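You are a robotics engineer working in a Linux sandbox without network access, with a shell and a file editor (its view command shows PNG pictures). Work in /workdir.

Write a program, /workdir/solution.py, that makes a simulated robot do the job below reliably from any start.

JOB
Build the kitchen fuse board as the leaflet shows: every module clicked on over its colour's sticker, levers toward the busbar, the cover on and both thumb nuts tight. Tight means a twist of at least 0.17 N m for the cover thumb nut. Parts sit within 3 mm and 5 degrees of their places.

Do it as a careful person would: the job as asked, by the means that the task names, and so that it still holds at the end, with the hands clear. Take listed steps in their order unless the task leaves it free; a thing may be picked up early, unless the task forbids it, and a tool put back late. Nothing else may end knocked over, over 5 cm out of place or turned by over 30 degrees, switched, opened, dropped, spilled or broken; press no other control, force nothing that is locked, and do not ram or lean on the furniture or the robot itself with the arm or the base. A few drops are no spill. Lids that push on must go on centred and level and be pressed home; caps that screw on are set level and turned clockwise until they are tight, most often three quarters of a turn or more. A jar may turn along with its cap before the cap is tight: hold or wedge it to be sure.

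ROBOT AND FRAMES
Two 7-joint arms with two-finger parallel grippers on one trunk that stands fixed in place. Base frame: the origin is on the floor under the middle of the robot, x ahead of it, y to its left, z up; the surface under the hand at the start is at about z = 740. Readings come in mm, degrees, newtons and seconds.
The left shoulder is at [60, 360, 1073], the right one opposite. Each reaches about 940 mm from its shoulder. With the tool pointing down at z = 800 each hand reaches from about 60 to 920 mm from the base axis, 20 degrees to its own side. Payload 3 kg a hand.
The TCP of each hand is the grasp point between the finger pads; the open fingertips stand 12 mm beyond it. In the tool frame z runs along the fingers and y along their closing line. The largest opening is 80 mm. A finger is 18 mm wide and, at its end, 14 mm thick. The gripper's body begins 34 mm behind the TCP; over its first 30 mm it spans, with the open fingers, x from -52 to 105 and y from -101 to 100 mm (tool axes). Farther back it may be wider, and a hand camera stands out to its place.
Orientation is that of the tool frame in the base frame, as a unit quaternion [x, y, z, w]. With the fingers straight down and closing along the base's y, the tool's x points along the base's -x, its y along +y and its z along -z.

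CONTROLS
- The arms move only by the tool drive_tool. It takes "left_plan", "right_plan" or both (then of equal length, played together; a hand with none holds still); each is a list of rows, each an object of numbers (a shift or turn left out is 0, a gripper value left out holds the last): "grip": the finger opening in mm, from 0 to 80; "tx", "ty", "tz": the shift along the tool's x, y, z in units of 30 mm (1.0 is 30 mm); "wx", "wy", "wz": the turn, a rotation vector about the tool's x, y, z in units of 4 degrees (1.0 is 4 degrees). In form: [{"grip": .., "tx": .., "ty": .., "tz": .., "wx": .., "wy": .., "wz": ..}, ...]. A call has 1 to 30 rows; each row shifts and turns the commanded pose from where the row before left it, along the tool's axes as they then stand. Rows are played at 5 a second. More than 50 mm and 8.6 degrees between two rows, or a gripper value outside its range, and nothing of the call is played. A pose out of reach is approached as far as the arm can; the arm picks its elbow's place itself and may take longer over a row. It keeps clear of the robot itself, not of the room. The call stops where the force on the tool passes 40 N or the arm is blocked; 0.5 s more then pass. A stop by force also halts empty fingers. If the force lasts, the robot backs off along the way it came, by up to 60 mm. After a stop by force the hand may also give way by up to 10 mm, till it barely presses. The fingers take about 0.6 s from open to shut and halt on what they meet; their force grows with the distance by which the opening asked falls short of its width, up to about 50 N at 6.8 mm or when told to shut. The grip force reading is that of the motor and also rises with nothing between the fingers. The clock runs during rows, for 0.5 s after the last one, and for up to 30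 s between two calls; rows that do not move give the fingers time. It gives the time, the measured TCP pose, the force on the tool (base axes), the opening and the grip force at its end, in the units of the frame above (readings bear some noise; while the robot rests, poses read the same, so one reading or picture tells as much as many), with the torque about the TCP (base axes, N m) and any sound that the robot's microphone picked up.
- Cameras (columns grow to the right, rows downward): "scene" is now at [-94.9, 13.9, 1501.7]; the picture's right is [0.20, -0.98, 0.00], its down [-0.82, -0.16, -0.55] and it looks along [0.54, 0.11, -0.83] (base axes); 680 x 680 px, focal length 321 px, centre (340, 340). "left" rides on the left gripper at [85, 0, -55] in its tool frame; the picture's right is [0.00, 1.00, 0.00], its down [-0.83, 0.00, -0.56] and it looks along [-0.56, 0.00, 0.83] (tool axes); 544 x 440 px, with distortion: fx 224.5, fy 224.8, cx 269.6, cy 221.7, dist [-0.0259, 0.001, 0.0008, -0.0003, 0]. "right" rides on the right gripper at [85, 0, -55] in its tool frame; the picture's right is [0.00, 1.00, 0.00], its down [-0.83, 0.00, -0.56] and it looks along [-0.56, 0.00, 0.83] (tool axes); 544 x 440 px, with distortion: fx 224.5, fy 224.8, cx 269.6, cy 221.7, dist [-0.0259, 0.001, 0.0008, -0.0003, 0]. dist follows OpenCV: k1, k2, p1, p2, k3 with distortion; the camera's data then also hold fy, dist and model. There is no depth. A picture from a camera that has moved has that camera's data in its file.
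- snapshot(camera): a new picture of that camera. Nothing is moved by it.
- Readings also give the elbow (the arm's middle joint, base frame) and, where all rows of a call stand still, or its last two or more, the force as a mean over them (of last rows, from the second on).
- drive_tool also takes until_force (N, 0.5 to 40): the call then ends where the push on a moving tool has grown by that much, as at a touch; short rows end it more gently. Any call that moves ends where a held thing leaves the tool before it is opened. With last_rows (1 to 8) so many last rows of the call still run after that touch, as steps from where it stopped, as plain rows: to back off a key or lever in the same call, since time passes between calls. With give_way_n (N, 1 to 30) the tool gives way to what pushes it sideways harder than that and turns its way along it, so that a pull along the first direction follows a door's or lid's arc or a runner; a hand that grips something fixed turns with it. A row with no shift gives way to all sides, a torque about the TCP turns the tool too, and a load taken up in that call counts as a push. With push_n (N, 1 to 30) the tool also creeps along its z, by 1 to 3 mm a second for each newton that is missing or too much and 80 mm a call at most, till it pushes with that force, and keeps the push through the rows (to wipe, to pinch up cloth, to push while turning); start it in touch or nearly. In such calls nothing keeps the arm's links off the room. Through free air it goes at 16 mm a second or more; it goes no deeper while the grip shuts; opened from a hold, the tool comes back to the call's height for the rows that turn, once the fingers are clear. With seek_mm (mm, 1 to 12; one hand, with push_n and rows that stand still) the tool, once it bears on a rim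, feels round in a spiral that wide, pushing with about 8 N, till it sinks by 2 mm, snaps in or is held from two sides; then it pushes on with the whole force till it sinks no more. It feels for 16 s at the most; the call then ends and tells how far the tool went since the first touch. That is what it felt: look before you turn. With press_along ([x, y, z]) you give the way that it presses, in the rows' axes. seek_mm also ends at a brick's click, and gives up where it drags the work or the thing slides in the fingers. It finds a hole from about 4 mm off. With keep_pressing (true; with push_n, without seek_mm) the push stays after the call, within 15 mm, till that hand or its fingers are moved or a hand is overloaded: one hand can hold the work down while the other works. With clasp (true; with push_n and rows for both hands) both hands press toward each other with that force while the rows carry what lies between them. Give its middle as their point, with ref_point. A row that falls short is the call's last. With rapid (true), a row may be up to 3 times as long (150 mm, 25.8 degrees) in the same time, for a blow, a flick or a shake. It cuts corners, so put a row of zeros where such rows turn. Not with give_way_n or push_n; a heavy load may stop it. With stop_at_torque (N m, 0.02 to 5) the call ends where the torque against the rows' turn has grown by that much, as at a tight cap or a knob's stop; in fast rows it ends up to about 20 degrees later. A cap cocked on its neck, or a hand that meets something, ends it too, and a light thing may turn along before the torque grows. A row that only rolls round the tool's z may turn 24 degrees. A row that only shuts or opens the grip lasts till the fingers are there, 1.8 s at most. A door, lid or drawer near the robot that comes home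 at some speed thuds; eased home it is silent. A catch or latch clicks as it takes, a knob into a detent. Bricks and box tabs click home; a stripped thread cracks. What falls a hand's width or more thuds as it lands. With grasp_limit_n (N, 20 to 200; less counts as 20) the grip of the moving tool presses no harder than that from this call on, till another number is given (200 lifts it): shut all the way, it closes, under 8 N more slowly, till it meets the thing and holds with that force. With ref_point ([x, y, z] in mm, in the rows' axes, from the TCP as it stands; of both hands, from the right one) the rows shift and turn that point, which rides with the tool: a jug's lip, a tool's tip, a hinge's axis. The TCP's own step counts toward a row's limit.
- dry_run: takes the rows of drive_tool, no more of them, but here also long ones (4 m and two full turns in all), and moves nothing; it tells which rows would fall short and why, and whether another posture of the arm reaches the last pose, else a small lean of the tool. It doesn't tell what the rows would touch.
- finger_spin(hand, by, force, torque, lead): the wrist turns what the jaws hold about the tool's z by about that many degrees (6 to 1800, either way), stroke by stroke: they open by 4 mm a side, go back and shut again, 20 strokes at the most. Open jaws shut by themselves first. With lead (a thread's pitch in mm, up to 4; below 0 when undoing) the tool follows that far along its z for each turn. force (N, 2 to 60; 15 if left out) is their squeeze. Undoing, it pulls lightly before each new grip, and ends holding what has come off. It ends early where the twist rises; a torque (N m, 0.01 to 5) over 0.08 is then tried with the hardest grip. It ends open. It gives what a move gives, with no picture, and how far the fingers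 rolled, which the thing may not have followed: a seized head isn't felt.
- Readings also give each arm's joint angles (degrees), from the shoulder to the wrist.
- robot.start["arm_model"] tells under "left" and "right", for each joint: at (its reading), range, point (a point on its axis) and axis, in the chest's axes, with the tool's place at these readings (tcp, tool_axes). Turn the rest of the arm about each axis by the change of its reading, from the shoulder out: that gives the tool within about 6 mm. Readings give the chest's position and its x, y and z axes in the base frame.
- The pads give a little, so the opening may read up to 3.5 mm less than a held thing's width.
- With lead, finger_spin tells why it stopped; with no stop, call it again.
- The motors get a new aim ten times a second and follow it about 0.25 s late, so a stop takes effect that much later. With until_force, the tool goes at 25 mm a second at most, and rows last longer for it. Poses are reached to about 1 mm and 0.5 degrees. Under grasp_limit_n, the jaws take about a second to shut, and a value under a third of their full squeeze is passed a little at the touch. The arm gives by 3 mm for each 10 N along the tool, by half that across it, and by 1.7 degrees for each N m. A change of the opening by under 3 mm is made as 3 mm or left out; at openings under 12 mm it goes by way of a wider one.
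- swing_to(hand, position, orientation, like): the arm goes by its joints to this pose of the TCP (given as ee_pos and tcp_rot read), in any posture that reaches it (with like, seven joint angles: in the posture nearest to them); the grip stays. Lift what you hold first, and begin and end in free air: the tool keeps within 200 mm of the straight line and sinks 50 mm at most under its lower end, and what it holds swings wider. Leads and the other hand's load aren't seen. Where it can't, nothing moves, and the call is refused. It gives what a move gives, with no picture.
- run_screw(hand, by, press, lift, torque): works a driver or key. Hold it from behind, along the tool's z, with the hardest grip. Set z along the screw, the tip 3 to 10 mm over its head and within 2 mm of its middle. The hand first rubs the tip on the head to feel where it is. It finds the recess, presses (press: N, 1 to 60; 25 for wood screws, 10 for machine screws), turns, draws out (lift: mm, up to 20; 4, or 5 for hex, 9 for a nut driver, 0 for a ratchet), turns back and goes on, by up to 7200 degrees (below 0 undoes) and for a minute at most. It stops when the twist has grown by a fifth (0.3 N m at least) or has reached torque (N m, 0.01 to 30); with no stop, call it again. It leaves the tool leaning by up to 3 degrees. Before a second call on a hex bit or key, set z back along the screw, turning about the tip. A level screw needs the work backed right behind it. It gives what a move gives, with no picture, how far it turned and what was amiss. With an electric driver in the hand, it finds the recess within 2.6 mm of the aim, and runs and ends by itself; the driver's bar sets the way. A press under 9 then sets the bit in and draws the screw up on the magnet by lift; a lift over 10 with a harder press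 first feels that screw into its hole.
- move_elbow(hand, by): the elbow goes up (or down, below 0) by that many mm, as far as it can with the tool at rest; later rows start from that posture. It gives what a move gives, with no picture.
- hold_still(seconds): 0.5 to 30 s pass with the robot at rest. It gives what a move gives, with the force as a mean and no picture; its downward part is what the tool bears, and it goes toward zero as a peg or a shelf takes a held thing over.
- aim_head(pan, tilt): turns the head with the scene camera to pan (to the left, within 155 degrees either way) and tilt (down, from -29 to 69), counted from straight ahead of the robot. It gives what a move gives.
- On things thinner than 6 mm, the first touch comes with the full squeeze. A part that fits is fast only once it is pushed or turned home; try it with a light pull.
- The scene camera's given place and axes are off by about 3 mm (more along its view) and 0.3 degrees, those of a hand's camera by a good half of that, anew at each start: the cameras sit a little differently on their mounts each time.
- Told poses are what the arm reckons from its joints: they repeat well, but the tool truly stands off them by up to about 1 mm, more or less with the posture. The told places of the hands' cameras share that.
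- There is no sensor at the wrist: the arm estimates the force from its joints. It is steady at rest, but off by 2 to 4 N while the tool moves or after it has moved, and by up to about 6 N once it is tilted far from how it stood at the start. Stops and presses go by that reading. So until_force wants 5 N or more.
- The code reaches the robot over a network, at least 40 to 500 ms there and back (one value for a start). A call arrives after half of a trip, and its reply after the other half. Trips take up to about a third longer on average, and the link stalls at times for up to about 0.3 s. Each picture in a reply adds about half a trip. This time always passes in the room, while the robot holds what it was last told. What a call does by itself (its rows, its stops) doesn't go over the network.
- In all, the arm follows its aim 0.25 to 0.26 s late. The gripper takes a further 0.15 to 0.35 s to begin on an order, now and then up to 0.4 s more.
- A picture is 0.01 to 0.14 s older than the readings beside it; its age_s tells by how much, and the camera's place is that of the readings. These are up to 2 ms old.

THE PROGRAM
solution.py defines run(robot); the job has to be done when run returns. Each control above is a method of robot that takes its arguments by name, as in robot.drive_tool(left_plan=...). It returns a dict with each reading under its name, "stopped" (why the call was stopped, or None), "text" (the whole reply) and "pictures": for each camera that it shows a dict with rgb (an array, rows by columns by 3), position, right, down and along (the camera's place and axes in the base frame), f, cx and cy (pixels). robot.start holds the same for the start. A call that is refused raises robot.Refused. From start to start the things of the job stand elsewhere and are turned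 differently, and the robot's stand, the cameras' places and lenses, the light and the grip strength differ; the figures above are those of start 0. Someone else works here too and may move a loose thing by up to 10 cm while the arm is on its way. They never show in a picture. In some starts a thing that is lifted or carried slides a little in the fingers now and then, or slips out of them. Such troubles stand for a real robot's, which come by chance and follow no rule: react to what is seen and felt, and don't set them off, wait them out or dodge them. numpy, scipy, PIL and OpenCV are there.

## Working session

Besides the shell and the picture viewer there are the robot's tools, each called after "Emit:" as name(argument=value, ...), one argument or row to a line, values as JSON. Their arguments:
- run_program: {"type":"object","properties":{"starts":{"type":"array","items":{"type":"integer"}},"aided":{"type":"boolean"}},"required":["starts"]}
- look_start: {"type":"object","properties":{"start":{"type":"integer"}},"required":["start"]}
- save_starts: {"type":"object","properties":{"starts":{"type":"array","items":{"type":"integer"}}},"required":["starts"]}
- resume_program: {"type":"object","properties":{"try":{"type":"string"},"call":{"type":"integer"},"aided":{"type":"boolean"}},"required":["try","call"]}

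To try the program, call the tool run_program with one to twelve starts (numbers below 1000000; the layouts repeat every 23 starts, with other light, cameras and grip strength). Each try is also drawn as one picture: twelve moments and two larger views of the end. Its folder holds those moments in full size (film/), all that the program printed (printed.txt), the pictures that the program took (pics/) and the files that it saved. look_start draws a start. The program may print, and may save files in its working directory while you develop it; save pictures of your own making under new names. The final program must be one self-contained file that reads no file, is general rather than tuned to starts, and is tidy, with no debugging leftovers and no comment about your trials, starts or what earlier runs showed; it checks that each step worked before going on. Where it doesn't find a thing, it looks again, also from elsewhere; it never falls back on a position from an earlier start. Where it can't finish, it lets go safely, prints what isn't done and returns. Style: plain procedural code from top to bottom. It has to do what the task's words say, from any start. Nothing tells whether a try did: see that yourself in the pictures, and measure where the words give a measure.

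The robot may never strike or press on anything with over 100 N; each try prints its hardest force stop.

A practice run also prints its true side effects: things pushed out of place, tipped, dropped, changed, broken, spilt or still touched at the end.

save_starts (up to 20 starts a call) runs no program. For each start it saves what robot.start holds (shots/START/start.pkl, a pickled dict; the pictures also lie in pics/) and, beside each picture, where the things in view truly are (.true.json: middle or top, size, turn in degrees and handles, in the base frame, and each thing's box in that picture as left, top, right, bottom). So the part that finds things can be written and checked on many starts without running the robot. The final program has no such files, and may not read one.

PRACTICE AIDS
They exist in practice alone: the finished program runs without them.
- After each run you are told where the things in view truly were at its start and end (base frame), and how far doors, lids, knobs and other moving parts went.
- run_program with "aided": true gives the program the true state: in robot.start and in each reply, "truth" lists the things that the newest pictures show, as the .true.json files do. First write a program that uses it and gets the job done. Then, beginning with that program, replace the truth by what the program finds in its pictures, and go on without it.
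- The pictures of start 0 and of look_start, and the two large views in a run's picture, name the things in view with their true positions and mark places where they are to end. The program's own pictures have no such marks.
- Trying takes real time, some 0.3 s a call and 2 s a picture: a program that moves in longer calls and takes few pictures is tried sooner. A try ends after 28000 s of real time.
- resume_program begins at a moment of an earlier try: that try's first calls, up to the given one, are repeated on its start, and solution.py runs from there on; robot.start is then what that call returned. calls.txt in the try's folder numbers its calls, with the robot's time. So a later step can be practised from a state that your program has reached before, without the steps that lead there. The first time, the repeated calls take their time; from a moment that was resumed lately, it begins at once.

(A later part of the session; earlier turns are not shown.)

```bash
cd /workdir; grep -v "travel\|  fit" runs/043_start106/log.txt | cut -c1-330 | head -60; echo; grep -v "travel\|  fit" runs/043_start102/log.txt | cut -c1-330 | head -50
```

```text
[26 24s] survey: cover [576 -73] up 0.52; case [518 161] up 0.36; yellow module [ 251 -108] (0, -90, 0) 0.42; red module [355 -88] up 0.36; purple module [902 -83] up 0.35; pink module [842  21] up 0.32; blue module [ 415 -114] up 0.32; orange module [712 117] up 0.31; green module [649  78] up 0.31; earth bar [257 117] (0, 90, 
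[26 24s] checkpoint grommet cpu 37
[26 24s] ===  grommet  [361.1   9.  751. ] right site 0 [ 0.   0.  24.5] y140 p7 > y95 p7 slack 14 worth 19 SEAT
[35 67s] checkpoint grommet cpu 71
[91 130s] fallen grommet [(array([355.,  73., 752.]), 0.5), (array([355.,  74., 754.]), 0.47), (array([356.,  74., 751.]), 0.5), (array([355.,  73., 751.]), 0.5)] best 0.51
[91 130s] survey: cover [576 -73] up 0.53; case [517 160] up 0.41; pink module [842  21] up 0.43; purple module [902 -83] up 0.41; yellow module [ 251 -108] (0, -90, 0) 0.39; green module [649  78] up 0.37; red module [354 -88] up 0.37; orange module [712 116] up 0.36; blue module [ 414 -114] up 0.34; earth bar [257 117] (0, 90,
[91 130s] ===  grommet  [355.3  73.1 751.8] right site 0 [ 0.   0.  21.5] y135 p0 > y95 p0 slack 14 worth 20 SEAT
[108 180s] gripped 11.4 of 12.0 off [-0.5  0.1  0. ]
[126 198s] ## entered off [0.9 0.2 7.5] turn [0. 0. 0.] F [ 9.1 -1.2  4.3] op 11.4
[135 209s]      push [0.8 2.2 1.9] z 0.0
[136 210s]      push [-0.1  1.   6.3] z 0.0
[137 211s]      push [-0.2 -1.2 12.7] z 0.0
[138 212s]      push [-0.8 -0.2 16.2] z 0.0
[139 212s]      push [-2.6 -2.6 22.7] z 0.0
[140 213s]      push [-1.3 -1.6 25.8] z 0.0
[141 214s]      push [-2.5 -3.2 30.3] z 0.0
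[144 216s] ## poked to -0.2 off [ 0.1  0.2 -0.2] turn [ 0.   0.  -0.2] F [ 2.2 -0.9  2.7] op 0.0
[147 218s]    seated [-0.3 -1.  -1.8] [-0.3  0.  -0.9]
[147 218s] checkpoint grommet cpu 194
[147 218s] ===  grommet  [309.3  21.3 751.8] left site 1 [ 0.   0.  21.5] y-70 p15 > y-30 p15 slack 14 worth 24 to [502.5 375. ]
[163 266s] gripped 29.6 of 30.0 off [-0.5  0.  -0.3]
[171 275s] set down at -2.7 over table 6.8 48.7
[173 277s] ===  grommet  [502.8 374.7 751.4] left site 0 [ 0.   0.  21.5] y60 p15 > y-85 p15 slack 14 worth 19 SEAT
[188 308s] gripped 11.4 of 12.0 off [ 0.  -0.6  0.7]
[203 324s] ## lowered off [-0.4  0.4 17.6] turn [ 0.2 -0.2 -0.1] F [1.  1.  0.6] op 11.4
[204 331s]    ! drive_tool {'push_n': 9, 'seek_mm': 3} ['the left tool went since the first touch: [0.8, -0.1, 0.0]', 'stopped in row 3 (left hand): it sank and bears again, or is held from two sides']
[204 331s] ## entered off [-0.8 -0.7 -1.4] turn [ 0.  -0.1  0.1] F [0.7 0.1 1.6] op 11.4
[212 340s]      push [-0.2  1.5  2.3] z 0.0
[213 341s]      push [0.1 2.7 7.1] z -0.1
[214 342s]      push [-1.   2.7 14.6] z -0.1
[215 342s]      push [-2.3  4.3 20.7] z -0.1
[216 343s]      push [-2.5  4.2 27.7] z -0.1
[217 344s]      push [-2.5  4.  27.8] z -0.2
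[218 345s]      push [-0.8  4.5 30. ] z -0.2
[219 346s]      push [-1.3  2.7 32.2] z -0.2
[222 348s] ## poked to -0.2 off [-0.1 -0.1  0.2] turn [-0.1 -0.1 -0. ] F [1.1 0.  1.9] op 0.0
[225 350s]    seated [-0.1 -1.4 -2.6] [ 0.1 -0.8  0.1]
[225 350s] checkpoint grommet cpu 259
[225 350s] ===  grommet CLEAR red module [354.3 -88.5 776.9] left site 0 [ 0.   0.  64.5] y-180 p0 > y0 p0 slack 14 worth 24 to [817.5 337.5]
[239 395s] gripped 44.8 of 45.0 off [ 0.2  0.2 -0.2]
[241 401s]    ! swing_to  ['stopped (left hand): the held thing left the tool']
[242 402s] put back 0.0
[244 404s] checkpoint grommet cpu 292
[295 461s] fallen red module [(array([812., 335., 777.]), 0.5), (array([812., 335., 775.]), 0.5), (array([813., 335., 776.]), 0.5)] best 0.57
[295 461s] survey: cover [576 -73] up 0.59; case [515 160] up 0.38; red module [812 336] up 0.63; yellow module [ 251 -108] (0, -90, 0) 0.50; purple module [902 -83] up 0.40; blue module [ 414 -114] up 0.35; pink module [841  22] up 0.35; green module [649  78] up 0.35; earth bar [257 117] (0, 90, 0) 0.31; busbar [330 178] up 0.
[295 461s] ===  grommet  [ 342.9 -159.8  750.7] left site 0 [ 0.  -2.  26.5] y46 p7 > y-85 p7 slack 14 worth 16 SEAT
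[309 513s] gripped 11.0 of 12.0 off [ 0.6  0.2 -0.4]
[326 534s] ## entered off [-0.1 -0.2  7.7] turn [ 0.1  0.1 -0. ] F [-0.3 -1.9  1.8] op 11.0
[334 543s]    ! drive_tool {'until_force': 6} ['stopped in row 2 (left hand): the force on the tool passed its limit at 40 N (the readings are from after the stop)']
[334 543s]      push [-0.1  0.5  2.4] z 0.0
[335 544s]      push [-0.8  0.8  6.9] z -0.4
[336 545s]      push [-1.2 -0.1 14.7] z -0.5
[337 545s]      push [-2.9  1.3 21.5] z -0.5
[338 546s]      push [-2.4  2.9 28.9] z -0.6
[339 547s]      push [ 0.3  2.9 28.2] z -0.6
[340 548s]      push [-0.3  3.5 30.9] z -0.6
[343 550s] ## poked to -0.3 off [ 0.3 -0.5 -0.1] turn [-0.1  0.1 -0.1] F [ 0.8 -0.4  4.5] op 0.0
[346 552s]    seated [ 0.1 -1.3 -2.7] [ 0.5 -1.4  0.2]
[346 552s] checkpoint busbar cpu 385
[346 552s] ===  busbar  [329.7 178.3 753.9] right site 0 [-1.   4.3 25.5] y85 p0 > y95 p0 slack 13 worth 20 SEAT

[26 26s] survey: cover [ 575 -242] up 0.43; case [579 -47] up 0.28; red module [323 -98] (0, -90, 0) 0.35; yellow module [ 357 -356] (0, -90, 0) 0.32; blue module [ 386 -249] up 0.30; pink module [ 858 -154] up 0.27; purple module [ 883 -257] up 0.27; orange module [754 -28] up 0.26; green module [ 736 -142] up 0.22; earth bar [
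[26 26s] checkpoint grommet cpu 36
[26 26s] ===  grommet  [599.9 134.8 751. ] left site 0 [ 0.   0.  21.5] y-20 p0 > y179 p0 slack 14 worth 20 SEAT
[35 73s] checkpoint grommet cpu 48
[89 138s] fallen grommet [(array([657.,  59., 752.]), 0.45), (array([657.,  58., 752.]), 0.44), (array([657.,  59., 752.]), 0.41), (array([657.,  58., 752.]), 0.42)] best 0.40
[89 138s] survey: cover [ 575 -242] up 0.43; case [581 -48] up 0.29; red module [322 -98] (0, -90, 0) 0.40; yellow module [ 358 -356] (0, -90, 0) 0.38; blue module [ 386 -249] up 0.33; purple module [ 882 -257] up 0.32; pink module [ 858 -153] up 0.31; orange module [754 -27] up 0.30; green module [ 736 -142] up 0.28; busbar [29
[89 138s] ===  grommet  [487.2 214.2 750.5] right site 0 [ 0.   0.  21.5] y92 p0 > y179 p0 slack 14 worth 20 SEAT
[103 189s] gripped 11.2 of 12.0 off [-0.3 -0.1  0.3]
[118 208s] ## lowered off [ 0.6 -0.4 17.6] turn [-0.2 -0.3  0. ] F [-1.2 -2.4  0.8] op 11.2
[119 211s]    ! drive_tool {'push_n': 9, 'seek_mm': 3} ['the right tool went since the first touch: [-0.8, -0.6, -19.0]', 'stopped in row 3 (right hand): it sank and bears again, or is held from two sides']
[119 211s] ## entered off [ 1.5 -0.  -1.4] turn [-0.1 -0.3 -0.4] F [-0.8 -3.1  1.2] op 11.2
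[127 220s]      push [0.3 3.3 1.4] z 0.0
[128 221s]      push [-1.2  2.7  5.6] z 0.0
[129 222s]      push [-0.7  3.  10.6] z 0.0
[130 223s]      push [-2.4  2.5 14.7] z 0.0
[131 224s]      push [-2.5  1.4 20.2] z 0.0
[132 225s]      push [-2.3 -0.1 26.6] z 0.0
[133 226s]      push [-3.5 -0.3 27.9] z 0.0
[134 227s]      push [-3.6  1.5 29.8] z -0.1
[135 228s]      push [-1.8 -0.6 29.7] z -0.1
[136 229s]      push [-1.7  0.8 31.2] z -0.1
[139 231s] ## poked to -0.0 off [-0.6  0.8 -0. ] turn [-0.1  0.2 -0. ] F [-0.3 -4.   1.3] op 0.0
[142 234s]    seated [-0.5 -0.6 -1.3] [ 0.9  1.1 -0.6]
[142 234s] checkpoint grommet cpu 153
[142 234s] ===  grommet  [ 241.3 -283.8  751.1] left site 0 [ 0.   0.  21.5] y-33 p15 > y179 p15 slack 14 worth 19 SEAT
[146 243s]    ! swing_to  ['it found no way there; nothing moved']
[146 243s] swing refused [-17.1 -34.7   0.1 113.3  -0.4 101.6 -17.2] [72.  42.6  0.  86.7 10.6 62.8 33.3] 91 False
[162 276s] gripped 11.2 of 12.0 off [-0.5 -0.3 -0.1]
[178 298s] ## entered off [ 0.  -0.2  7.6] turn [ 0.  -0.   0.4] F [-0.7 -1.7  2.5] op 11.2
[186 307s]      push [0.3 0.1 3.5] z 0.0
[187 308s]      push [ 1.2 -0.1  6.1] z 0.0
[188 309s]      push [ 0.6  0.  11.1] z -0.1
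[189 310s]      push [-0.4  1.  14.7] z -0.1
[190 311s]      push [ 0.4  1.9 19.6] z -0.1
[191 312s]      push [-0.7  1.3 22.8] z -0.1
[192 313s]      push [-2.2  3.  28. ] z -0.1
[193 314s]      push [-0.3  2.5 29.2] z -0.3
[194 314s]      push [-0.4  2.6 29.5] z -0.3
[195 315s]      push [-1.1  3.2 31.2] z -0.3
[198 318s] ## poked to -0.0 off [1.8 0.1 0.3] turn [-0.3 -0.  -0.2] F [-1.3  0.4  3.7] op 0.0
[201 320s]    seated [-0.  -0.8 -0.7] [ 0.4 -2.8 -0.1]
[201 320s] checkpoint grommet cpu 158
[201 320s] ===  grommet  [657.5  58.5 752.1] left site 0 [-0.  10.   1.5] y-22 p-35 > y-120 p55 slack 6 worth 21 to [504.3 205.1]
[213 341s] gripped 11.5 of 12.0 off [-0.  -0.1 -0.7]
[221 352s] set down at -1.9 over table 8.3 5.0
[223 354s] ===  grommet  [510.1 214.7 754.7] left site 0 [-0.  13.5 21.5] y-120 p-35 > y90 p55 slack 14 worth 24 to [510. 215.]
[237 372s] gripped 11.2 of 12.0 off [ 0.7  0.1 -0.1]
[239 380s]    ! swing_to  ['heard: thud, thud', 'stopped (left hand): the held thing left the tool']
[240 381s] put back 0.0
[242 384s] checkpoint grommet cpu 167
```

```bash
cd /workdir; cat src/35_search.py; grep -n "grommet" src/*.py | cut -c1-220
```

```text
# ---------------------------------------------------------------- finding things

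def chroma(image):
    logs = np.log(image.astype(np.float32) + 12)
    return logs[..., ::2] - logs[..., 1:2]


def ground_grid(low, high, step):
    return np.stack(np.meshgrid(np.arange(low[0], high[0], step), np.arange(low[1], high[1], step), [JOB['table']]), -1)[:, :, 0]


def balance(hand, views):
    """Learns how white and the table look in this hand's camera."""
    ground = ground_grid((220, -250), (900, 250), 6).reshape(-1, 3)
    pixels = np.concatenate([view['image'][tuple(project(view, ground[in_sight(view, ground, [])])[0].astype(int).T[::-1])]
                             for view in views if view['hand'] == hand])
    tints = chroma(pixels)
    level = np.where(pixels.max(1) < 248, pixels.min(1), 0)
    white = np.median(tints[level >= np.percentile(level, 93)], 0)
    table = np.median(tints[np.linalg.norm(tints - white, axis=1) > 0.12], 0)
    for _ in range(3):
        table = tints[np.linalg.norm(tints - table, axis=1) < 0.07].mean(0)
    JOB['tints'][hand] = white, table - white


def like(tints, hue, shares, width, leeway=0.0):
    """How near the tints are to some share of the hue. With leeway, warmer or cooler light matters less."""
    squeeze = np.float32(np.eye(2) - leeway * np.outer(WARMTH, WARMTH))
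    tints, hue = tints @ squeeze, np.float32(hue) @ squeeze
    share = np.clip(tints @ hue / (hue @ hue), *shares)
    return np.exp(-0.5 * ((tints - share[..., None] * hue) ** 2).sum(2) / width ** 2)


def memberships(view):
    """For each pixel, how much it looks like each of COLOURS (0 to 255)."""
    if 'colours' not in view:
        white, table = JOB['tints'][view['hand']]
        image = cv2.GaussianBlur(view['image'], (0, 0), 0.6)
        tint, level = chroma(image) - white, image.max(2).astype(np.float32)
        strength = np.linalg.norm(tint, axis=2)

        tabletop, plain = like(tint, table, (0.75, 1.6), 0.065, 0.6), like(tint, table, (-0.2, 0.1), 0.07, 0.5)
        level /= np.median(level[tabletop > 0.5]) if (tabletop > 0.5).mean() > 0.03 else 0.6 * np.median(level)
        layers = [tabletop * (1 - plain) * np.clip(level * 8 - 0.8, 0, 1), plain * np.clip(level * 2 - 0.7, 0, 1),
                  plain * np.clip(level * 4 - 0.8, 0, 1) * np.clip(2.6 - level, 0.4, 1),
                  like(tint, table, (-0.4, 0.2), 0.14) * np.clip(2.0 - level * 2, 0.15, 1)]
        layers += [like(tint, HUES[name], (0.4, 1.5), 0.04 + 0.16 * strength) * np.clip(strength * 8 - 0.8, 0, 1) * (1 - tabletop)
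                   for name in COLOURS[4:]]
        view['colours'] = (255 * np.dstack(layers)).astype(np.uint8)
    return view['colours']


def open_pixels(view):
    """For each pixel the cosine of its ray against straight down, and 0 where the hand is in the way."""
    rows, columns = np.indices(view['image'].shape[:2])
    rays = np.dstack([(columns - view['centre'][0]) / view['focal'], (rows - view['centre'][1]) / view['focal'], 0 * rows + 1])
    steep = np.clip(-rays @ view['camera'][2, :3] / np.linalg.norm(rays, axis=2), 0, 1).astype(np.float32)
    steep[BODY_ROW:] = 0
    for box in grown(finger_boxes(view['gap']), 1.5):
        outline = project(view, apply(view['tool'], corners(box)))[0]
        cv2.fillConvexPoly(steep, cv2.convexHull(outline.astype(np.int32)), 0)
    return steep


def plane_picture(view, image, low, size, step, height):
    """The image as it falls on a level grid at that height over the table."""
    to_camera = np.linalg.inv(view['camera'])[:3] @ np.array([[step, 0, low[0]], [0, step, low[1]], [0, 0, JOB['table'] + height], [0, 0, 1]])
    lens = np.array([[view['focal'], 0, view['centre'][0]], [0, view['focal'], view['centre'][1]], [0, 0, 1]])
    return cv2.warpPerspective(image, lens @ to_camera, size, flags=cv2.INTER_LINEAR | cv2.WARP_INVERSE_MAP)


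def colour_volume(views, low, high):
    """How well the views agree on each colour, at each place over a patch of the table."""
    size = tuple(int(n) for n in np.ceil((np.array(high) - low) / CELL))
    layered = []
    for view in views:
        weight = open_pixels(view) ** 4
        stack = (np.dstack([memberships(view), np.full(weight.shape, 255, np.uint8)]) * weight[..., None]).astype(np.uint8)
        layered.append([np.ascontiguousarray(stack[..., k:k + 4]) for k in (0, 4, 8)])
    volume = np.zeros((LAYERS, size[1], size[0], len(COLOURS)), np.uint8)
    for layer in range(LAYERS):
        total = np.zeros((size[1], size[0], 12), np.uint16)
        for view, images in zip(views, layered):
            total += np.dstack([plane_picture(view, image, low, size, CELL, layer * LAYER) for image in images])
        volume[layer] = total[..., :-1] * (255 / (total[..., -1:] + np.float32(8)))
    return {'values': volume, 'low': np.array(low, float)}


def resting(kind, turn):
    """The pose of a thing that is turned so and rests on the plane z = 0, with its middle over the origin."""
    pose = frame(turn=ON_TEETH if kind == 'busbar' and turn == ENDS[1] else turn) @ frame(-MODELS[kind]['middle'])
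    return raised(pose, -apply(pose, corners(MODELS[kind]['boxes']))[:, 2].min())


def turns_near(thing):
    """The six ways of resting, the nearest to the thing's pose first."""
    return sorted(UPRIGHT + SIDES + ENDS + TOP, key=lambda turn: -frame(turn=turn)[2, :3] @ thing['pose'][2, :3])


def turn_of(thing):
    return turns_near(thing)[0]


def over_table(pose, boxes):
    return apply(pose, corners(boxes))[:, 2].min() - JOB['table']


def in_case(thing):
    return bool(JOB['case']) and (abs(apply(np.linalg.inv(JOB['case']['pose']), [centre_of(thing)])[0, :2]) < np.add(CASE, 2)).all()


def rests_flat(thing):
    """Whether the thing stands on the table alone, on one of its six sides."""
    squarely = resting(thing['kind'], turn_of(thing))[2, :3] @ thing['pose'][2, :3] > np.cos(np.radians(5))
    return squarely and not ('fallen' in thing and in_case(thing)) and abs(over_table(thing['pose'], MODELS[thing['kind']]['boxes'])) < 4


def level(thing):
    """The thing's pose without the small errors of height and tilt that pictures leave."""
    rest = resting(thing['kind'], turn_of(thing))
    turn = thing['pose'] @ np.linalg.inv(rest)
    return flat(*centre_of(thing)[:2], JOB['table'], np.degrees(np.arctan2(turn[1, 0], turn[0, 0]))) @ rest


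def from_above(model, pose, half):
    """Heights and colours of a thing at that pose, on a millimetre grid about the origin."""
    steps = np.arange(-half, half) + 0.5
    heights, paints = np.zeros((2, 2 * half, 2 * half), np.uint8)
    for row, y in enumerate(steps):
        starts = apply(np.linalg.inv(pose), np.c_[steps, 0 * steps + y, 0 * steps + 200])
        enter, leave = passage(starts, -pose[2, :3], model['boxes'])
        tops = np.where(enter < leave, 200 - enter + 0.001 * np.arange(enter.shape[1]), 0)
        heights[row], paints[row] = tops.max(1).round(), model['colours'][tops.argmax(1)] * tops.any(1)
    return heights, paints


def template(kind, turn):
    """Points on a resting thing's top with their colours, and points just beside it that must not have those colours."""
    model = MODELS[kind]
    if turn not in model.setdefault('templates', {}):
        pose, half = resting(kind, turn), int(model['radius']) + 10
        heights, paints = from_above(model, pose, half)
        points, colours, weights, anchor = [], [], [], None
        for paint in sorted(set(paints.ravel()) - {0}, key=lambda c: (c > 3, (paints == c).sum() if c > 3 else -int(c))):
            mask = (paints == paint).astype(np.uint8)
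            depth = cv2.distanceTransform(mask, cv2.DIST_L2, 3)
            tops = cv2.dilate(heights * mask, np.ones((11, 11), np.uint8))
            beside = (tops > 0) & (cv2.dilate(mask, np.ones((5, 5), np.uint8)) == 0) & (heights <= tops + 1)
            for area, levels, sign in ((depth >= min(1.9, depth.max()), heights, 1.0), (beside, tops, -0.7)):
                rows, columns = np.nonzero(area)
                count = int(np.clip(mask.sum() ** 0.5, 6, 40))
                chosen = np.random.default_rng(0).permutation(len(rows))[:count]
                points += [(columns[k] + 0.5 - half, rows[k] + 0.5 - half, levels[rows[k], columns[k]]) for k in chosen]
                colours += [paint] * len(chosen)
                weights += [sign * count ** -0.4] * len(chosen)
            if anchor is None or paint > 3 and depth.max() > 1.8:
                row, column = np.unravel_index(depth.argmax(), depth.shape)
                anchor = np.array([column + 0.5 - half, row + 0.5 - half, 0]), int(round(heights[row, column] / LAYER)), paint
        rows, columns = np.nonzero(abs(cv2.distanceTransform((paints == 0).astype(np.uint8), cv2.DIST_L2, 3) - 7) < 1)
        chosen = np.random.default_rng(0).permutation(len(rows))[:16]
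        points += [(columns[k] + 0.5 - half, rows[k] + 0.5 - half, min(8, heights.max())) for k in chosen]
        colours += [0] * len(chosen)
        weights = np.float32(weights + [0.4 * np.clip(weights, 0, None).sum() / len(chosen)] * len(chosen))
        model['templates'][turn] = (np.array(points) - anchor[0], np.array(colours), weights / weights.clip(0).sum() / 255,
                                    frame(-anchor[0]) @ pose, anchor[1:])
    return model['templates'][turn]


def proposals(volume, kind, turn, allowed, count):
    """The best places for a thing resting that way."""
    points, colours, weights, pose, (layer, paint) = template(kind, turn)
    values = volume['values']
    likeness = (values[min(layer, LAYERS - 1), :, :, paint] * allowed).ravel()
    cells = np.argsort(-likeness.astype(int), kind='stable')[:6000 if paint <= 3 else 1500]
    cells = cells[likeness[cells] > 25].astype(np.int32)
    rows, columns = np.divmod(cells, values.shape[2])
    period = 360 if turn not in UPRIGHT else 1 if kind == 'nut' else 180 if kind in TWO_WAY else 360
    yaws = np.arange(0, period, min(10, 220 / MODELS[kind]['radius']))
    scores = np.zeros((len(yaws), len(cells)), np.float32)
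    for k, yaw in enumerate(yaws):
        x, y, z = np.round(apply(flat(0, 0, 0, yaw), points) / [CELL, CELL, LAYER]).astype(np.int32).T
        offsets = (((np.minimum(z, LAYERS - 1) * values.shape[1] + y) * values.shape[2] + x) * len(COLOURS) + colours).astype(np.int32)
        scores[k] = values.take(cells[:, None] * len(COLOURS) + offsets, mode='clip') @ weights
    found, visits = [], np.zeros(len(cells))
    while len(found) < count and scores.size and scores.max() > 0.1:
        k, cell = np.unravel_index(scores.argmax(), scores.shape)
        x, y = volume['low'] + CELL * np.array([columns[cell], rows[cell]])
        found.append({'kind': kind, 'pose': flat(x, y, JOB['table'], yaws[k]) @ pose, 'match': float(scores[k, cell])})
        near = np.hypot(rows - rows[cell], columns - columns[cell]) < 6
        visits += near
        scores[np.ix_(abs(wrap(yaws - yaws[k])) < 35, near)] = 0
        scores[:, visits >= (2 if kind == 'grommet' else 4)] = 0
    return found


def colour_match(thing, views, others):
    """How well the faces that the views show have the model's colours (0 to 1)."""
    model = MODELS[thing['kind']]
    points, normals = apply(thing['pose'], model['faces'][::3]), model['normals'][::3] @ thing['pose'][:3, :3].T
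    sums, areas = np.zeros((2, len(COLOURS)))
    for view in views:
        rays = view['camera'][:3, 3] - points
        facing = (normals * rays).sum(1) / np.linalg.norm(rays, axis=1)
        seen = np.flatnonzero(facing > 0.2)
        seen = seen[in_sight(view, points[seen], [thing, *others])]
        columns, rows = np.round(project(view, points[seen])[0]).astype(int).T
        paints = model['paints'][::3][seen]
        shaded = np.where(paints == 1, 2, paints)
        likeness = np.maximum(memberships(view)[rows, columns, paints], memberships(view)[rows, columns, shaded]) / 255
        np.add.at(sums, paints, likeness * facing[seen])
        np.add.at(areas, paints, facing[seen])
    return (sums / (areas + 1e-9)) @ areas ** 0.4 / ((areas ** 0.4).sum() + 1e-9)


def centre_of(thing):
    return apply(thing['pose'], [MODELS[thing['kind']]['middle']])[0]


def nearby(point, things, distance):
    return [thing for thing in things if np.linalg.norm(centre_of(thing) - point) < distance + MODELS[thing['kind']]['radius']]


def overlaps(thing, others):
    """Whether the thing takes up room that another one has. Only one that leans may reach over a rim, and the cover is hollow."""
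    for other in nearby(centre_of(thing), others, MODELS[thing['kind']]['radius']):
        for one, two in ((thing, other), (other, thing)):
            model, boxes = MODELS[one['kind']], MODELS[two['kind']]['boxes']
            points = apply(np.linalg.inv(two['pose']) @ one['pose'], (model['faces'] - 2.5 * model['normals'])[::5])
            if rests_flat(one) and rests_flat(two):
                boxes = bounds(boxes)
            elif {one['kind'], two['kind']} == {'case', 'cover'}:
                continue
            if (holder(points, grown(boxes, -1.0)) >= 0).mean() > 0.08:
                return True
    return False


def best_views(views, thing, count):
    points = apply(thing['pose'], MODELS[thing['kind']]['edges'][::12])
    merit = [in_sight(view, points, []).mean() / np.linalg.norm(view['camera'][:3, 3] - centre_of(thing)) ** 2 for view in views]
    return [views[k] for k in np.argsort(merit)[::-1][:count]]


def ways_to_rest(kind):
    """The usual ways, and those that a fall may leave it in."""
    if kind in ('case', 'cover', 'nut'):
        return UPRIGHT, []
    count = 1 if kind in TWO_WAY else 2
    fallen, on_end = (ENDS, []) if kind == 'busbar' else (SIDES[:count], ENDS[:count])
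    return UPRIGHT + fallen, on_end + [tuple(share * angle for angle in turn) for turn in fallen for share in LEANS]


def rated(thing, views, others, credit):
    """The thing, fitted to the views that show it best, with a merit for how well it fits."""
    chosen, around = best_views(views, thing, 5), nearby(centre_of(thing), others, 120)
    if not rests_flat(thing):
        thing = fit(thing, chosen, np.array([3, 3, 2, 4, 4, 5]), around, blurs=(4, 3, 3, 2, 2, 1.5, 1, 0.7, 0.7)[3 * ('fallen' in thing):])
    if rests_flat(thing):
        thing = fit(dict(thing, pose=level(thing)), chosen, np.array([3, 3, 0.3, 0.05, 0.05, 5]), around)
    elif 'fallen' not in thing:
        credit *= 0.85 if abs(over_table(thing['pose'], MODELS[thing['kind']]['boxes'])) < 4 else 0.4
    if 'fallen' in thing:
        credit *= credible(thing, chosen, around)
    thing['colour'] = colour_match(thing, chosen, around)
    return dict(thing, merit=credit * thing['match'] ** 0.5 * thing['colour'] * thing['sharpness'])


def candidates(volume, views, kind, others, free, count):
    """Places where a thing of that kind may be, fitted and rated. Falls are reckoned with only on looking again."""
    usual, after_fall = ways_to_rest(kind)
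    tried = []
    for turn in usual:
        tried += [thing for thing in proposals(volume, kind, turn, free, 8 * count - 2) if not overlaps(thing, others)][:6 * count - 3]
    if JOB['things']:
        rims = cv2.dilate(free, np.ones((21, 21), np.uint8))
        fallen = [thing for turn in after_fall for thing in proposals(volume, kind, turn, rims, 2 * count) if not overlaps(thing, others)]
        tried += sorted(fallen, key=lambda thing: -thing['match'])[:4 * count + 3]
    least = 0.35 * max((thing['match'] for thing in tried), default=0)
    return [rated(thing, views, others, 0.85 if kind == 'busbar' and turn_of(thing) not in UPRIGHT else 1)
            for thing in tried if thing['match'] > least]


def search(volume, views, kinds, trusted):
    """One thing for each of the kinds, as far as they are seen. Those trusted are also tried where they were."""
    found = []
    for group in SEARCH_ORDER:
        wanted, free = [kind for kind in kinds if kind in group], JOB['over table'].copy()
        if 'case' not in group:
            free &= 1 - cv2.morphologyEx((volume['values'][0, :, :, 0] < 50).astype(np.uint8), cv2.MORPH_OPEN, np.ones((50, 50), np.uint8))
        free[:, max(0, int((FARTHEST - volume['low'][0]) / CELL)):] = 0
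        for other in found:
            cv2.fillConvexPoly(free, footprint(other, volume['low'], CELL), 0)
        fitted = [thing for kind in dict.fromkeys(wanted) for thing in candidates(volume, views, kind, found, free, wanted.count(kind))]
        fitted += [rated(thing, views, found, 1.15) for thing in trusted if thing['kind'] in wanted]
        JOB.setdefault('debug', []).extend(fitted)  #dev
        for thing in sorted(fitted, key=lambda thing: -thing['merit']):
            if thing['kind'] in wanted and thing['merit'] > LEAST_MERIT and not overlaps(thing, found):
                wanted.remove(thing['kind'])
                found.append(thing)
    return found


def table_outline(volume):
    """The cells of the volume's grid that lie over the table."""
    top = cv2.morphologyEx((volume['values'][0, :, :, 0] > 128).astype(np.uint8), cv2.MORPH_OPEN, np.ones((7, 7), np.uint8))
    labels = cv2.connectedComponents(cv2.dilate(top, np.ones((21, 21), np.uint8)))[1] * top
    sizes = np.bincount(labels.ravel())[1:]
    large = np.isin(labels, np.flatnonzero(sizes > 0.1 * sizes.max()) + 1).astype(np.uint8)
    return cv2.fillConvexPoly(np.zeros_like(top), cv2.convexHull(cv2.findNonZero(large)), 1)
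src/00_head.py:44:TWO_WAY = ('grommet', 'end stop', 'white module', 'earth bar', 'neutral bar')   # the same when turned end for end
src/00_head.py:47:                ('dark module', 'white module', 'end stop'), ('nut', 'grommet'))
src/00_head.py:57:LET_GO = {'grommet': 8, 'cover': 31}       # how far above its seat the fingers may have to leave a thing
src/00_head.py:66:ENTRY = {'grommet': 23, 'busbar': 11, 'earth bar': 8, 'neutral bar': 8, 'cover': 29, 'nut': 14}
src/20_models.py:53:    kinds['grommet'] = [block(5.8, 11.5, (3, GROMMET), 'dark'), *(block(about(x, 1.8), 14.7, (0, GROMMET), 'dark') for x in (4, -4))]
src/30_vision.py:66:    if thing['kind'] in ('grommet', 'nut'):
src/35_search.py:193:        scores[:, visits >= (2 if kind == 'grommet' else 4)] = 0
src/60_plan.py:13:            'grommet': [(block(6, 15, (0, 23)), axis) for axis in range(3)],
src/60_plan.py:306:    order = [('grommet', x, 78.5, 7, 90) for x in (-52, 0, 52)]
src/80_handle.py:52:    around, small = nearby(centre_of(start), standing(), 100), load['kind'] in ('grommet', 'nut')
src/85_insert.py:274:    if kind == 'grommet':
src/85_insert.py:282:    loose = kind in ('grommet', 'busbar')
```

```bash
cd /workdir; awk '$1>=230 && $1<=244' runs/043_start102/trace.txt | cut -c1-200; grep -n "^\[23[0-9]\|^\[24[0-2]" runs/043_start102/log.txt | cut -c1-260; cat src/60_plan.py
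```

```text
231 drive l [  69.8 -269.4   50.3] [-119.9  -34.6] F [-0.9  0.5  2.4] T [-30.  12.   8.] op 26.5  
232 drive l [  69.2 -269.6   37.1] [-120.   -35.1] F [-1.3 -0.2  3.6] T [-16.  19.  31.] op 26.5  
233 drive l [  69.4 -269.7   32.2] [-120.   -35.1] F [-0.7  0.8  2.6] T [-21.  17.  18.] op 26.5  
234 drive l [  69.3 -269.8   28.8] [-120.   -35.1] F [-0.5  0.5  0.3] T [-18.  15.  15.] op 26.5  
235 drive l [  70.2 -269.    28.8] [-119.9  -34.6] F [-1.2 -0.1  1.1] T [-8.  6. 15.] op 26.5  
236 drive l [  69.1 -269.9   28.3] [-120.   -35.1] F [ 0.  -0.2  2. ] T [-9. 24. 18.] op 26.5  
237 drive l [  69.1 -270.1   28.2] [-120.   -35.1] F [ 0.1 -0.2  1.6] T [-7. 25. 18.] op 11.2  
238 drive l [  69.7 -270.1   57.6] [-120.   -35.1] F [-1.3 -0.5  1.1] T [-7. 10. 34.] op 11.2  
239 swing l [  74.1 -275.9  142.2] [89.9 55.1] F [-1.2  0.8  1. ] T [-22.  23. -13.] op 0.0 STOP ['heard: thud, thud']
240 drive l [  74.1 -275.9  142.1] [89.9 55.1] F [-1.3  0.8  1. ] T [-23.  24. -14.] op 0.0  
241 drive l [  74.1 -275.8  142.2] [89.9 55.1] F [-1.3  0.8  1. ] T [-21.  23. -13.] op 26.0  
242 drive l [  74.  -276.   182.1] [89.9 55. ] F [-2.2  2.   1.6] T [-12.  15.  -4.] op 26.0  
243 drive l [  74.1 -276.1  182.3] [89.9 55.1] F [-1.8  2.6  2.5] T [-16.  27.  -4.] op 80.0  
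244 swing l [  73.8 -262.5  194.6] [-0.1  0.2] F [-1.1  0.4  1.1] T [ 10. -17.  12.] op 80.0  
95:[230 364s]   fit seen grommet shift [-0.3 -0.9  0.3] turn [-0.  -0.   0.4] sharp 0.55 n 125 [0.48, 0.48, 0.5, 0.47]
96:[237 372s] gripped 11.2 of 12.0 off [ 0.7  0.1 -0.1]
97:[237 372s] travel left [510.  228.2 792.1] [90. 55.] lifts 30 90 
98:[238 374s] travel left [510.  228.2 792.1] [90. 55.] lifts 0 90 
99:[239 380s]    ! swing_to  ['heard: thud, thud', 'stopped (left hand): the held thing left the tool']
100:[240 381s] put back 0.0
101:[242 384s] checkpoint grommet cpu 167

# ---------------------------------------------------------------- choosing hands and grasps
# A grasp is the tool's pose in the frame of the thing. A site is a block with the axis across which the fingers close.

def sites(kind):
    if kind.endswith('module'):
        half = MODELS[kind]['boxes'][0, 1, 0]
        return [(block(half, 22.5, (48, 66)), 1), (block(half, 22.5, (20, 66)), 0), (block(half, (-3, 17), (6, 66)), 2)]
    if kind.endswith(' bar'):
        return [(block(7, 27, (0, 22)), 1), (block(7, 12, (0, 22)), 0), (block(4, 20, (0, 32.8)), 2)]
    return {'end stop': [(block(4.5, 24, (6, 38)), 1), (block(4.5, 12, (6, 38)), 0), (block(4.5, 8, (6, 38)), 2),
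                         *((block(4.5, span, (0, 38)), 2) for span in ((18, 24), (-24, -18)))],
            'grommet': [(block(6, 15, (0, 23)), axis) for axis in range(3)],
            'busbar': [(block(about(-1, 11), (-3.65, 12.25), (18, 27)), 1), (block(10, 3.75, (0, 27)), 2)],
            'nut': [(block(12, 3, (3, 16)), 0)],
            'cover': [*((block(9, span, (16, 28)), 1) for span in ((23, 80), (-80, -23))),
                      *((block(span, 9, (16, 28)), 0) for span in ((99.6, 125), (-125, -99.6)))]}[kind]


def tools_at(site, yaw, pitch, least, spare):
    """Tool poses that bring the least area of the pads onto the site and miss the table, each with its worth, the best first."""
    pad = np.stack(np.meshgrid(np.arange(-8.0, 9, 2), [0], np.arange(-4.5, 11, 2)), -1).reshape(-1, 3)
    middle, found = hand_pose((*site.mean(0)[:2], site[1, 2]), yaw, pitch), []
    lowest = max(spare - over_table(middle, finger_boxes(0)), 3 - over_table(middle, body_boxes()))
    for offset in range(-10, 17 if pitch > 40 else 11, 2):
        for rise in (-8, -4.5, -1.5, 1.5, 3.5, 5.5, 8) if spare == SPARE else (lowest + 0.1,):
            tool = middle.copy()
            tool[:3, 3] += offset * np.cos(np.radians(yaw)), offset * np.sin(np.radians(yaw)), rise
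            touch = apply(tool, pad)
            area = 4.0 * ((touch > site[0]) & (touch < site[1])).all(1).sum()
            if area >= least and rise > lowest:
                found.append((10 * min(1, area / 130) ** 0.5 - 0.2 * abs(offset) - 0.05 * abs(rise) - 0.05 * abs(pitch), tool))
    return sorted(found, key=lambda entry: -entry[0])


def misses(tool, width, own, spare=SPARE):
    """Whether the open hand gets down to that pose past the table and the points of the thing itself."""
    fingers = finger_boxes(width + 5)
    return (over_table(tool, fingers) > spare and over_table(tool, body_boxes()) > 3 and -46 < yaw_pitch(tool)[1] < 61
            and clearance(tool, np.concatenate([fingers, body_boxes()]), own, 1.5) == 1.5)


def own_grasps(kind, turn):
    """For a thing resting that way: groups of like grasps that miss the table and the thing itself, the best first."""
    key = MODELS[kind]['boxes'].tobytes(), turn
    if key not in GRASPS:
        pose = raised(resting(kind, turn), JOB['table'])
        own, GRASPS[key] = top_points({'kind': kind, 'pose': pose}), []
        least, spare = (16, SKIM) if kind in ('busbar', 'nut') and turn in ENDS + TOP else (130 if kind == 'cover' else 28, SPARE)
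        for number, ((box, _), axis) in enumerate(sites(kind)):
            site, width = np.sort(apply(pose, box), 0), box[1, axis] - box[0, axis]
            heading = np.degrees(np.arctan2(-pose[0, axis], pose[1, axis]))
            for yaw in (heading, heading + 180) if abs(pose[2, axis]) < 0.5 else ():
                for pitch in UPRIGHT_PITCHES if turn in UPRIGHT else LYING_PITCHES:
                    group = [{'worth': worth - number, 'grasp': np.linalg.inv(pose) @ tool, 'width': width, 'site': number}
                             for worth, tool in tools_at(site, yaw, pitch, least, spare) if misses(tool, width, own, spare)]
                    for spin in (0, 30, 60, 90, 120, 150) if kind == 'nut' and turn in UPRIGHT else (0,):
                        GRASPS[key] += [[dict(hold, grasp=flat(0, 0, 0, spin) @ hold['grasp']) for hold in group]] if group else []
    return GRASPS[key]


def pinch_places(thing, tool):
    """For the tool turned so: shifts at which both pads meet the thing squarely, be it by its edges; the widths and worths there."""
    model = MODELS[thing['kind']]
    points = apply(np.linalg.inv(tool) @ thing['pose'], np.concatenate([model['edges'], model['faces']]))
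    low = points.min(0)[::2] - 9
    cells = tuple(np.int32((points[:, ::2] - low) / 1.5).T)
    sides = np.full((2, *np.max(cells, 1) + 7), -200, np.float32)
    np.maximum.at(sides[0], cells, points[:, 1])
    np.maximum.at(sides[1], cells, -points[:, 1])
    outer, inner = (np.array([cv2.dilate(side, np.ones((size, size), np.uint8)) for side in sides]) for size in (13, 9))
    covered = cv2.blur(np.float32(cv2.morphologyEx(sides[0], cv2.MORPH_CLOSE, np.ones((3, 3), np.uint8)) > -200), (12, 12))
    widths, slopes = outer.sum(0), (outer - inner).sum(0)
    good = np.nonzero((widths > 5) & (widths < 66) & (slopes < 1.5) & (covered > 0.08))
    x, z = (np.transpose(good) * 1.5 + low + (0.75, -2.5)).T
    shifts = np.c_[x, (outer[0] - outer[1])[good] / 2, z]
    return shifts, widths[good], 10 * np.minimum(1, 2.5 * covered[good]) ** 0.5 - 0.1 * np.linalg.norm(shifts, axis=1) - 2 * slopes[good]


def pinches(thing):
    """Groups of grasps with a level closing line, deep ones and shallow ones, for a thing that lies awkwardly or far off."""
    own, groups = top_points(thing), []
    for yaw in range(0, 360, 10):
        for pitch in (0, 15, -15, 30, -30, 45, -45, 55):
            middle = hand_pose(centre_of(thing), yaw, pitch)
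            shifts, widths, worths = pinch_places(thing, middle)
            tools = np.tile(middle, (len(shifts), 1, 1))
            tools[:, :3, 3] = apply(middle, shifts)
            usable = (np.minimum(*(stretch(hand, tools) for hand in SIDE)) < STRETCH) & (tools[:, 2, 3] > JOB['table'] + FINGERTIP)
            order = [k for k in np.argsort(-worths) if usable[k]]
            groups.append([{'worth': worths[k] - 0.05 * abs(pitch) - 4, 'grasp': np.linalg.inv(thing['pose']) @ tools[k], 'width': widths[k],
                            'play': min(8, widths[k] / 3)} for k in order[::len(order) // 12 + 1] if misses(tools[k], widths[k], own)])
    return groups


def ways_to_take(thing):
    """Groups of grasps for the thing as it rests or leans."""
    at_need = JOB['pinches'].get(thing.get('number'), [])
    if rests_flat(thing):
        return own_grasps(thing['kind'], turn_of(thing)) + at_need
    own, groups = top_points(thing), [group for turn in turns_near(thing)[:3] for group in own_grasps(thing['kind'], turn)]
    return [[hold for hold in group if misses(thing['pose'] @ hold['grasp'], hold['width'], own)] for group in groups] + at_need


def reach(hand, tools, points):
    """For each tool pose the degrees that the arm has to spare there and just above; below 0 where it cannot go."""
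    joints, spare = inverse(hand, np.concatenate([tools, raised(tools, 90)]))
    spare = spare.reshape(2, -1).min(0)
    wrists = tools[:, :2, 3] - 300 * tools[:, :2, 2]
    apart = np.hypot(wrists[:, 0] - SHOULDER[0], wrists[:, 1] + SIDE[hand] * SHOULDER[1]) > 225
    apart &= SIDE[hand] * wrists[:, 1] > -SHOULDER[1] - 0.5 * (wrists[:, 0] - 300)
    return np.array([s if free and s > 2 and arm_clearance(hand, q, points) > 4 else -1 for q, s, free in zip(joints, spare, apart)])


def opening_for(tool, width, points):
    """The finger opening that leaves most room on both sides of the fingers, and that room."""
    best = 0, 0
    for slack in (7, 4.5, 3):
        room = min(slack, hand_clearance(tool, width + 2 * slack, points))
        best = max(best, (room, width + 2 * slack))
        if room == slack:
            break
    return best


def on_rail(kind):
    return kind.endswith('module') or kind == 'end stop'


def outward(seat):
    """The way along the rail that leads away from what is on it already."""
    return -1 if seat[0, 3] < RAIL[0][1] else 1


def aside(kind, seat, gap):
    """The seat, moved along the rail away from the neighbour that is on it already."""
    if kind == 'end stop':
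        gap = 0.5 + 0.5 * gap if seat[0, 3] > 0 else -0.4 - 0.35 * gap
    return frame((gap * (on_rail(kind) and kind != 'red module'), 0, 0)) @ seat


def seat_room(kind, seat, hold, points):
    """The clearance of the hand where it brings the thing into the case and where it lets go. A leaning hand needs more."""
    before, after = (raised(JOB['case']['pose'] @ aside(kind, seat, gap), LET_GO.get(kind, 0)) @ hold['grasp'] for gap in (GAP, 0))
    pitch = abs(yaw_pitch(after)[1])
    if abs(after[2, 1]) > 0.3 or pitch > (1 if kind in ('nut', 'cover') else 38):
        return 0
    room = min(hand_clearance(tool, hold['width'] + slack, points) for tool, slack in ((before, 0), (after, 0), (after, RELEASE)))
    return room if room >= 1.5 or pitch < 10 else 0


def best_of(group, rate):
    """The grasp of a group with the highest worth once rate (0 to 6, or None) is added."""
    best = None
    for hold in group:
        if best and hold['worth'] + 6 <= best['worth']:
            break
        rated = rate(hold)
        if rated and (not best or rated['worth'] > best['worth']):
            best = rated
    return best


def around(points, centre, extra):
    """Those of the points that a hand at the centre may meet."""
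    return points[np.hypot(*(points[:, :2] - centre[:2]).T) < 175 + extra]


def takeable(thing, hold, points):
    tool = thing['pose'] @ hold['grasp']
    short = STRETCH - min(stretch(hand, tool) for hand in SIDE)
    room, gap = opening_for(tool, hold['width'], points) if short > 0 else (0, 0)
    return dict(hold, gap=gap, worth=hold['worth'] + 0.6 * min(room, 5) + 0.3 * min(short - 20, 0)) if room >= 1.5 else None


def failures(hand, tool):
    """How often in this step a move has failed that began with about that pose of that hand."""
    return sum(other == hand and np.linalg.norm(tool[:3, 3] - pose[:3, 3]) < 20 and np.trace(tool[:3, :3].T @ pose[:3, :3]) > 2.9
               for other, pose in JOB['failed'])


def with_hands(thing, holds, points):
    """The holds once for each hand that reaches both the thing and the hold's goal, if it has one."""
    options, tools = [], np.array([thing['pose'] @ hold['grasp'] for hold in holds])
    for hand in SIDE if holds else ():
        spare, failed = reach(hand, tools, points), [failures(hand, tool) for tool in tools]
        if 'goal' in holds[0]:
            spare = np.minimum(spare, reach(hand, np.array([hold['goal'] @ hold['grasp'] for hold in holds]), points))
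        options += [dict(hold, hand=hand, worth=hold['worth'] + 0.15 * min(s, 25) + 0.5 * (hand == JOB['hand']) - 3 * count)
                    for hold, s, count in zip(holds, spare, failed) if s > 0 and count < 2]
    return sorted(options, key=lambda option: -option['worth'])


def direct_plan(thing, task):
    """One grasp that takes the thing and puts it into the case."""
    if turn_of(thing) not in UPRIGHT or not rests_flat(thing):
        return None
    holds, rooms, points = [], task['rooms'], task['points']
    for seat in task['seats']:
        there, here = (around(points, centre, MODELS[thing['kind']]['radius']) for centre in ((JOB['case']['pose'] @ seat)[:3, 3], centre_of(thing)))

        def rate(hold):
            key = id(seat), id(hold)
            if key not in rooms:
                rooms[key] = seat_room(thing['kind'], seat, hold, there)
            hold = rooms[key] and takeable(thing, hold, here)
            return hold and dict(hold, seat=seat, goal=JOB['case']['pose'] @ seat, worth=hold['worth'] + 1.2 * min(rooms[key], 2.5))
        holds += [best_of(group, rate) for group in own_grasps(thing['kind'], UPRIGHT[0]) if group[0]['site'] == 0]
    options = with_hands(thing, [hold for hold in holds if hold], points)
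    return options[0] if options else None


def set_downs(thing, turns, points):
    """Ways to take the thing and stand it on an open place, turned one of those ways; the best first."""
    kind, goals = thing['kind'], []
    spots, groups = free_spots(points, MODELS[kind]['radius'] * (0.7 if kind == 'cover' else 1)), ways_to_take(thing)
    for turn in turns:
        rest = raised(resting(kind, turn), JOB['table'])

        def rate(hold):
            tool = rest @ hold['grasp']
            spare = min(over_table(tool, finger_boxes(0)) + 2, over_table(tool, body_boxes()))
            if abs(tool[2, 1]) < (0.5 if 'play' in hold else 0.1) and spare > 3.5 and -46 < yaw_pitch(tool)[1] < 61:
                hold = takeable(thing, hold, points)
                return hold and dict(hold, worth=hold['worth'] + 0.3 * min(spare, 10))
            return None
        holds = [best_of(group, rate) for group in groups]
        for hold in with_hands(thing, [hold for hold in holds if hold], points)[:5]:
            places = [(flat(x, y, 0, yaw) @ rest, room) for x, y, room in spots for yaw in range(0, 360, 30)]
            if places:
                spare = inverse(hold['hand'], np.array([place for place, _ in places]) @ hold['grasp'])[1]
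                goals += [dict(hold, goal=place, worth=hold['worth'] + 0.15 * min(s, 30) + 0.04 * room
                               - 0.012 * np.linalg.norm(place[:2, 3] - (480, SIDE[hold['hand']] * 200)))
                          for (place, room), s in zip(places, spare) if s > 5]
    offered = []
    for option in sorted(goals, key=lambda goal: -goal['worth'])[:600]:
        tool, place = option['goal'] @ option['grasp'], option['goal']
        if (not any(np.linalg.norm(place[:3, 3] - other[:3, 3]) < 90 and np.trace(place[:3, :3].T @ other[:3, :3]) > 2.5 for other in offered)
                and hand_clearance(tool, option['gap'], points) >= 7 and clearance(place, MODELS[kind]['boxes'], points) >= 12
                and reach(option['hand'], tool[None], points)[0] > 0):
            offered.append(place)
            yield option


def plan(thing, task, moves):
    """The first of so many moves that bring the thing into the case, or None."""
    if moves == 1:
        return direct_plan(thing, task)
    turns = UPRIGHT if moves == 2 else [turn for turn in SIDES + ENDS if turn == turn_of(thing) or turn_of(thing) not in SIDES]
    for _, option in zip(range(12 if moves == 2 else 6), set_downs(thing, turns, task['points'])):
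        if plan({'kind': thing['kind'], 'pose': option['goal']}, task, moves - 1):
            return option
    return None


def shortest_plan(things, seats, without=()):
    """One of the things and the first move of its shortest way into the case, or None."""
    tasks = [{'seats': seats, 'points': obstacles(others_than(thing, *without)), 'rooms': {}} for thing in things]
    for moves in (1, 2, 3):
        options = [(thing, plan(thing, task, moves)) for thing, task in zip(things, tasks)]
        options = [entry for entry in options if entry[1]]
        if options:
            return max(options, key=lambda entry: entry[1]['worth'])
    return None


def clearing_plan(thing, seats):
    """A part that keeps the hand from the thing or its seat, and the move that stands it aside, or None."""
    places = np.array([centre_of(thing)[:2], (JOB['case']['pose'] @ seats[0])[:2, 3]])

    def distance(other):
        return np.linalg.norm(top_points(other)[:, None, :2] - places, axis=2).min()
    near = sorted((other for other in others_than(thing, JOB['case']) if distance(other) < 120), key=lambda other: distance(other) - top_of(other))
    count = next((count for count in range(1, len(near) + 1) if shortest_plan([thing], seats, near[:count])), 0)
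    for other in near[:count][::-1]:
        for option in set_downs(other, dict.fromkeys(UPRIGHT + [turn_of(other)]), obstacles(others_than(other))):
            if distance(dict(other, pose=option['goal'])) > 130:
                return other, option
    return None


def fetching_plan(thing, seats):
    """The thing and any move that brings it out into the open, if need be as it leans; or None."""
    turns = turns_near(thing)[:1] if rests_flat(thing) else turns_near(thing)[:3] + [tuple(rotation_vector(thing['pose']))]
    return next(((thing, option) for option in set_downs(thing, turns, obstacles(others_than(thing)))), None)


def next_move(kind, seats):
    """A thing and a move that helps to get one of that kind into its seat, or None. At need any pinch will do, and the arm passes closer by."""
    things = [thing for thing in JOB['things'] if thing['kind'] == kind]
    things = [thing for thing in things if in_case(thing)] or things
    for need in range(3):
        JOB['leeway'] = 12 * (need == 2)
        if need == 1:
            JOB['pinches'] = {thing['number']: pinches(thing) for thing in things}
        detours = (detour(thing, seats) for detour in (clearing_plan, fetching_plan) for thing in things)
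        choice = shortest_plan(things, seats) or next(filter(None, detours), None)
        if choice:
            break
    JOB['leeway'], JOB['pinches'] = 0, {}
    return choice


def steps():
    """The leaflet's order: each kind with the poses, in the case, that it may take there."""
    order = [('grommet', x, 78.5, 7, 90) for x in (-52, 0, 52)]
    order += [('busbar', *BUSBAR, 3, 0), ('neutral bar', *SOCKETS['neutral bar'], 3, 90), ('earth bar', *SOCKETS['earth bar'], 3, 90)]
    order += [(colour + ' module', x, 0, 6, 0) for colour, x, _ in RAIL]
    order += [('end stop', x, 0, 6, 0) for x in (-104, 104)] + [('cover', 0, 0, 30, 0)] + [('nut', x, y, 58, 0) for x, y in STUDS]
    return [(kind, [flat(x, y, z, yaw + turn) for turn in (range(0, 360, 45) if kind == 'nut' else (0, 180) if kind in TWO_WAY else (0,))])
            for kind, x, y, z, yaw in order]
```

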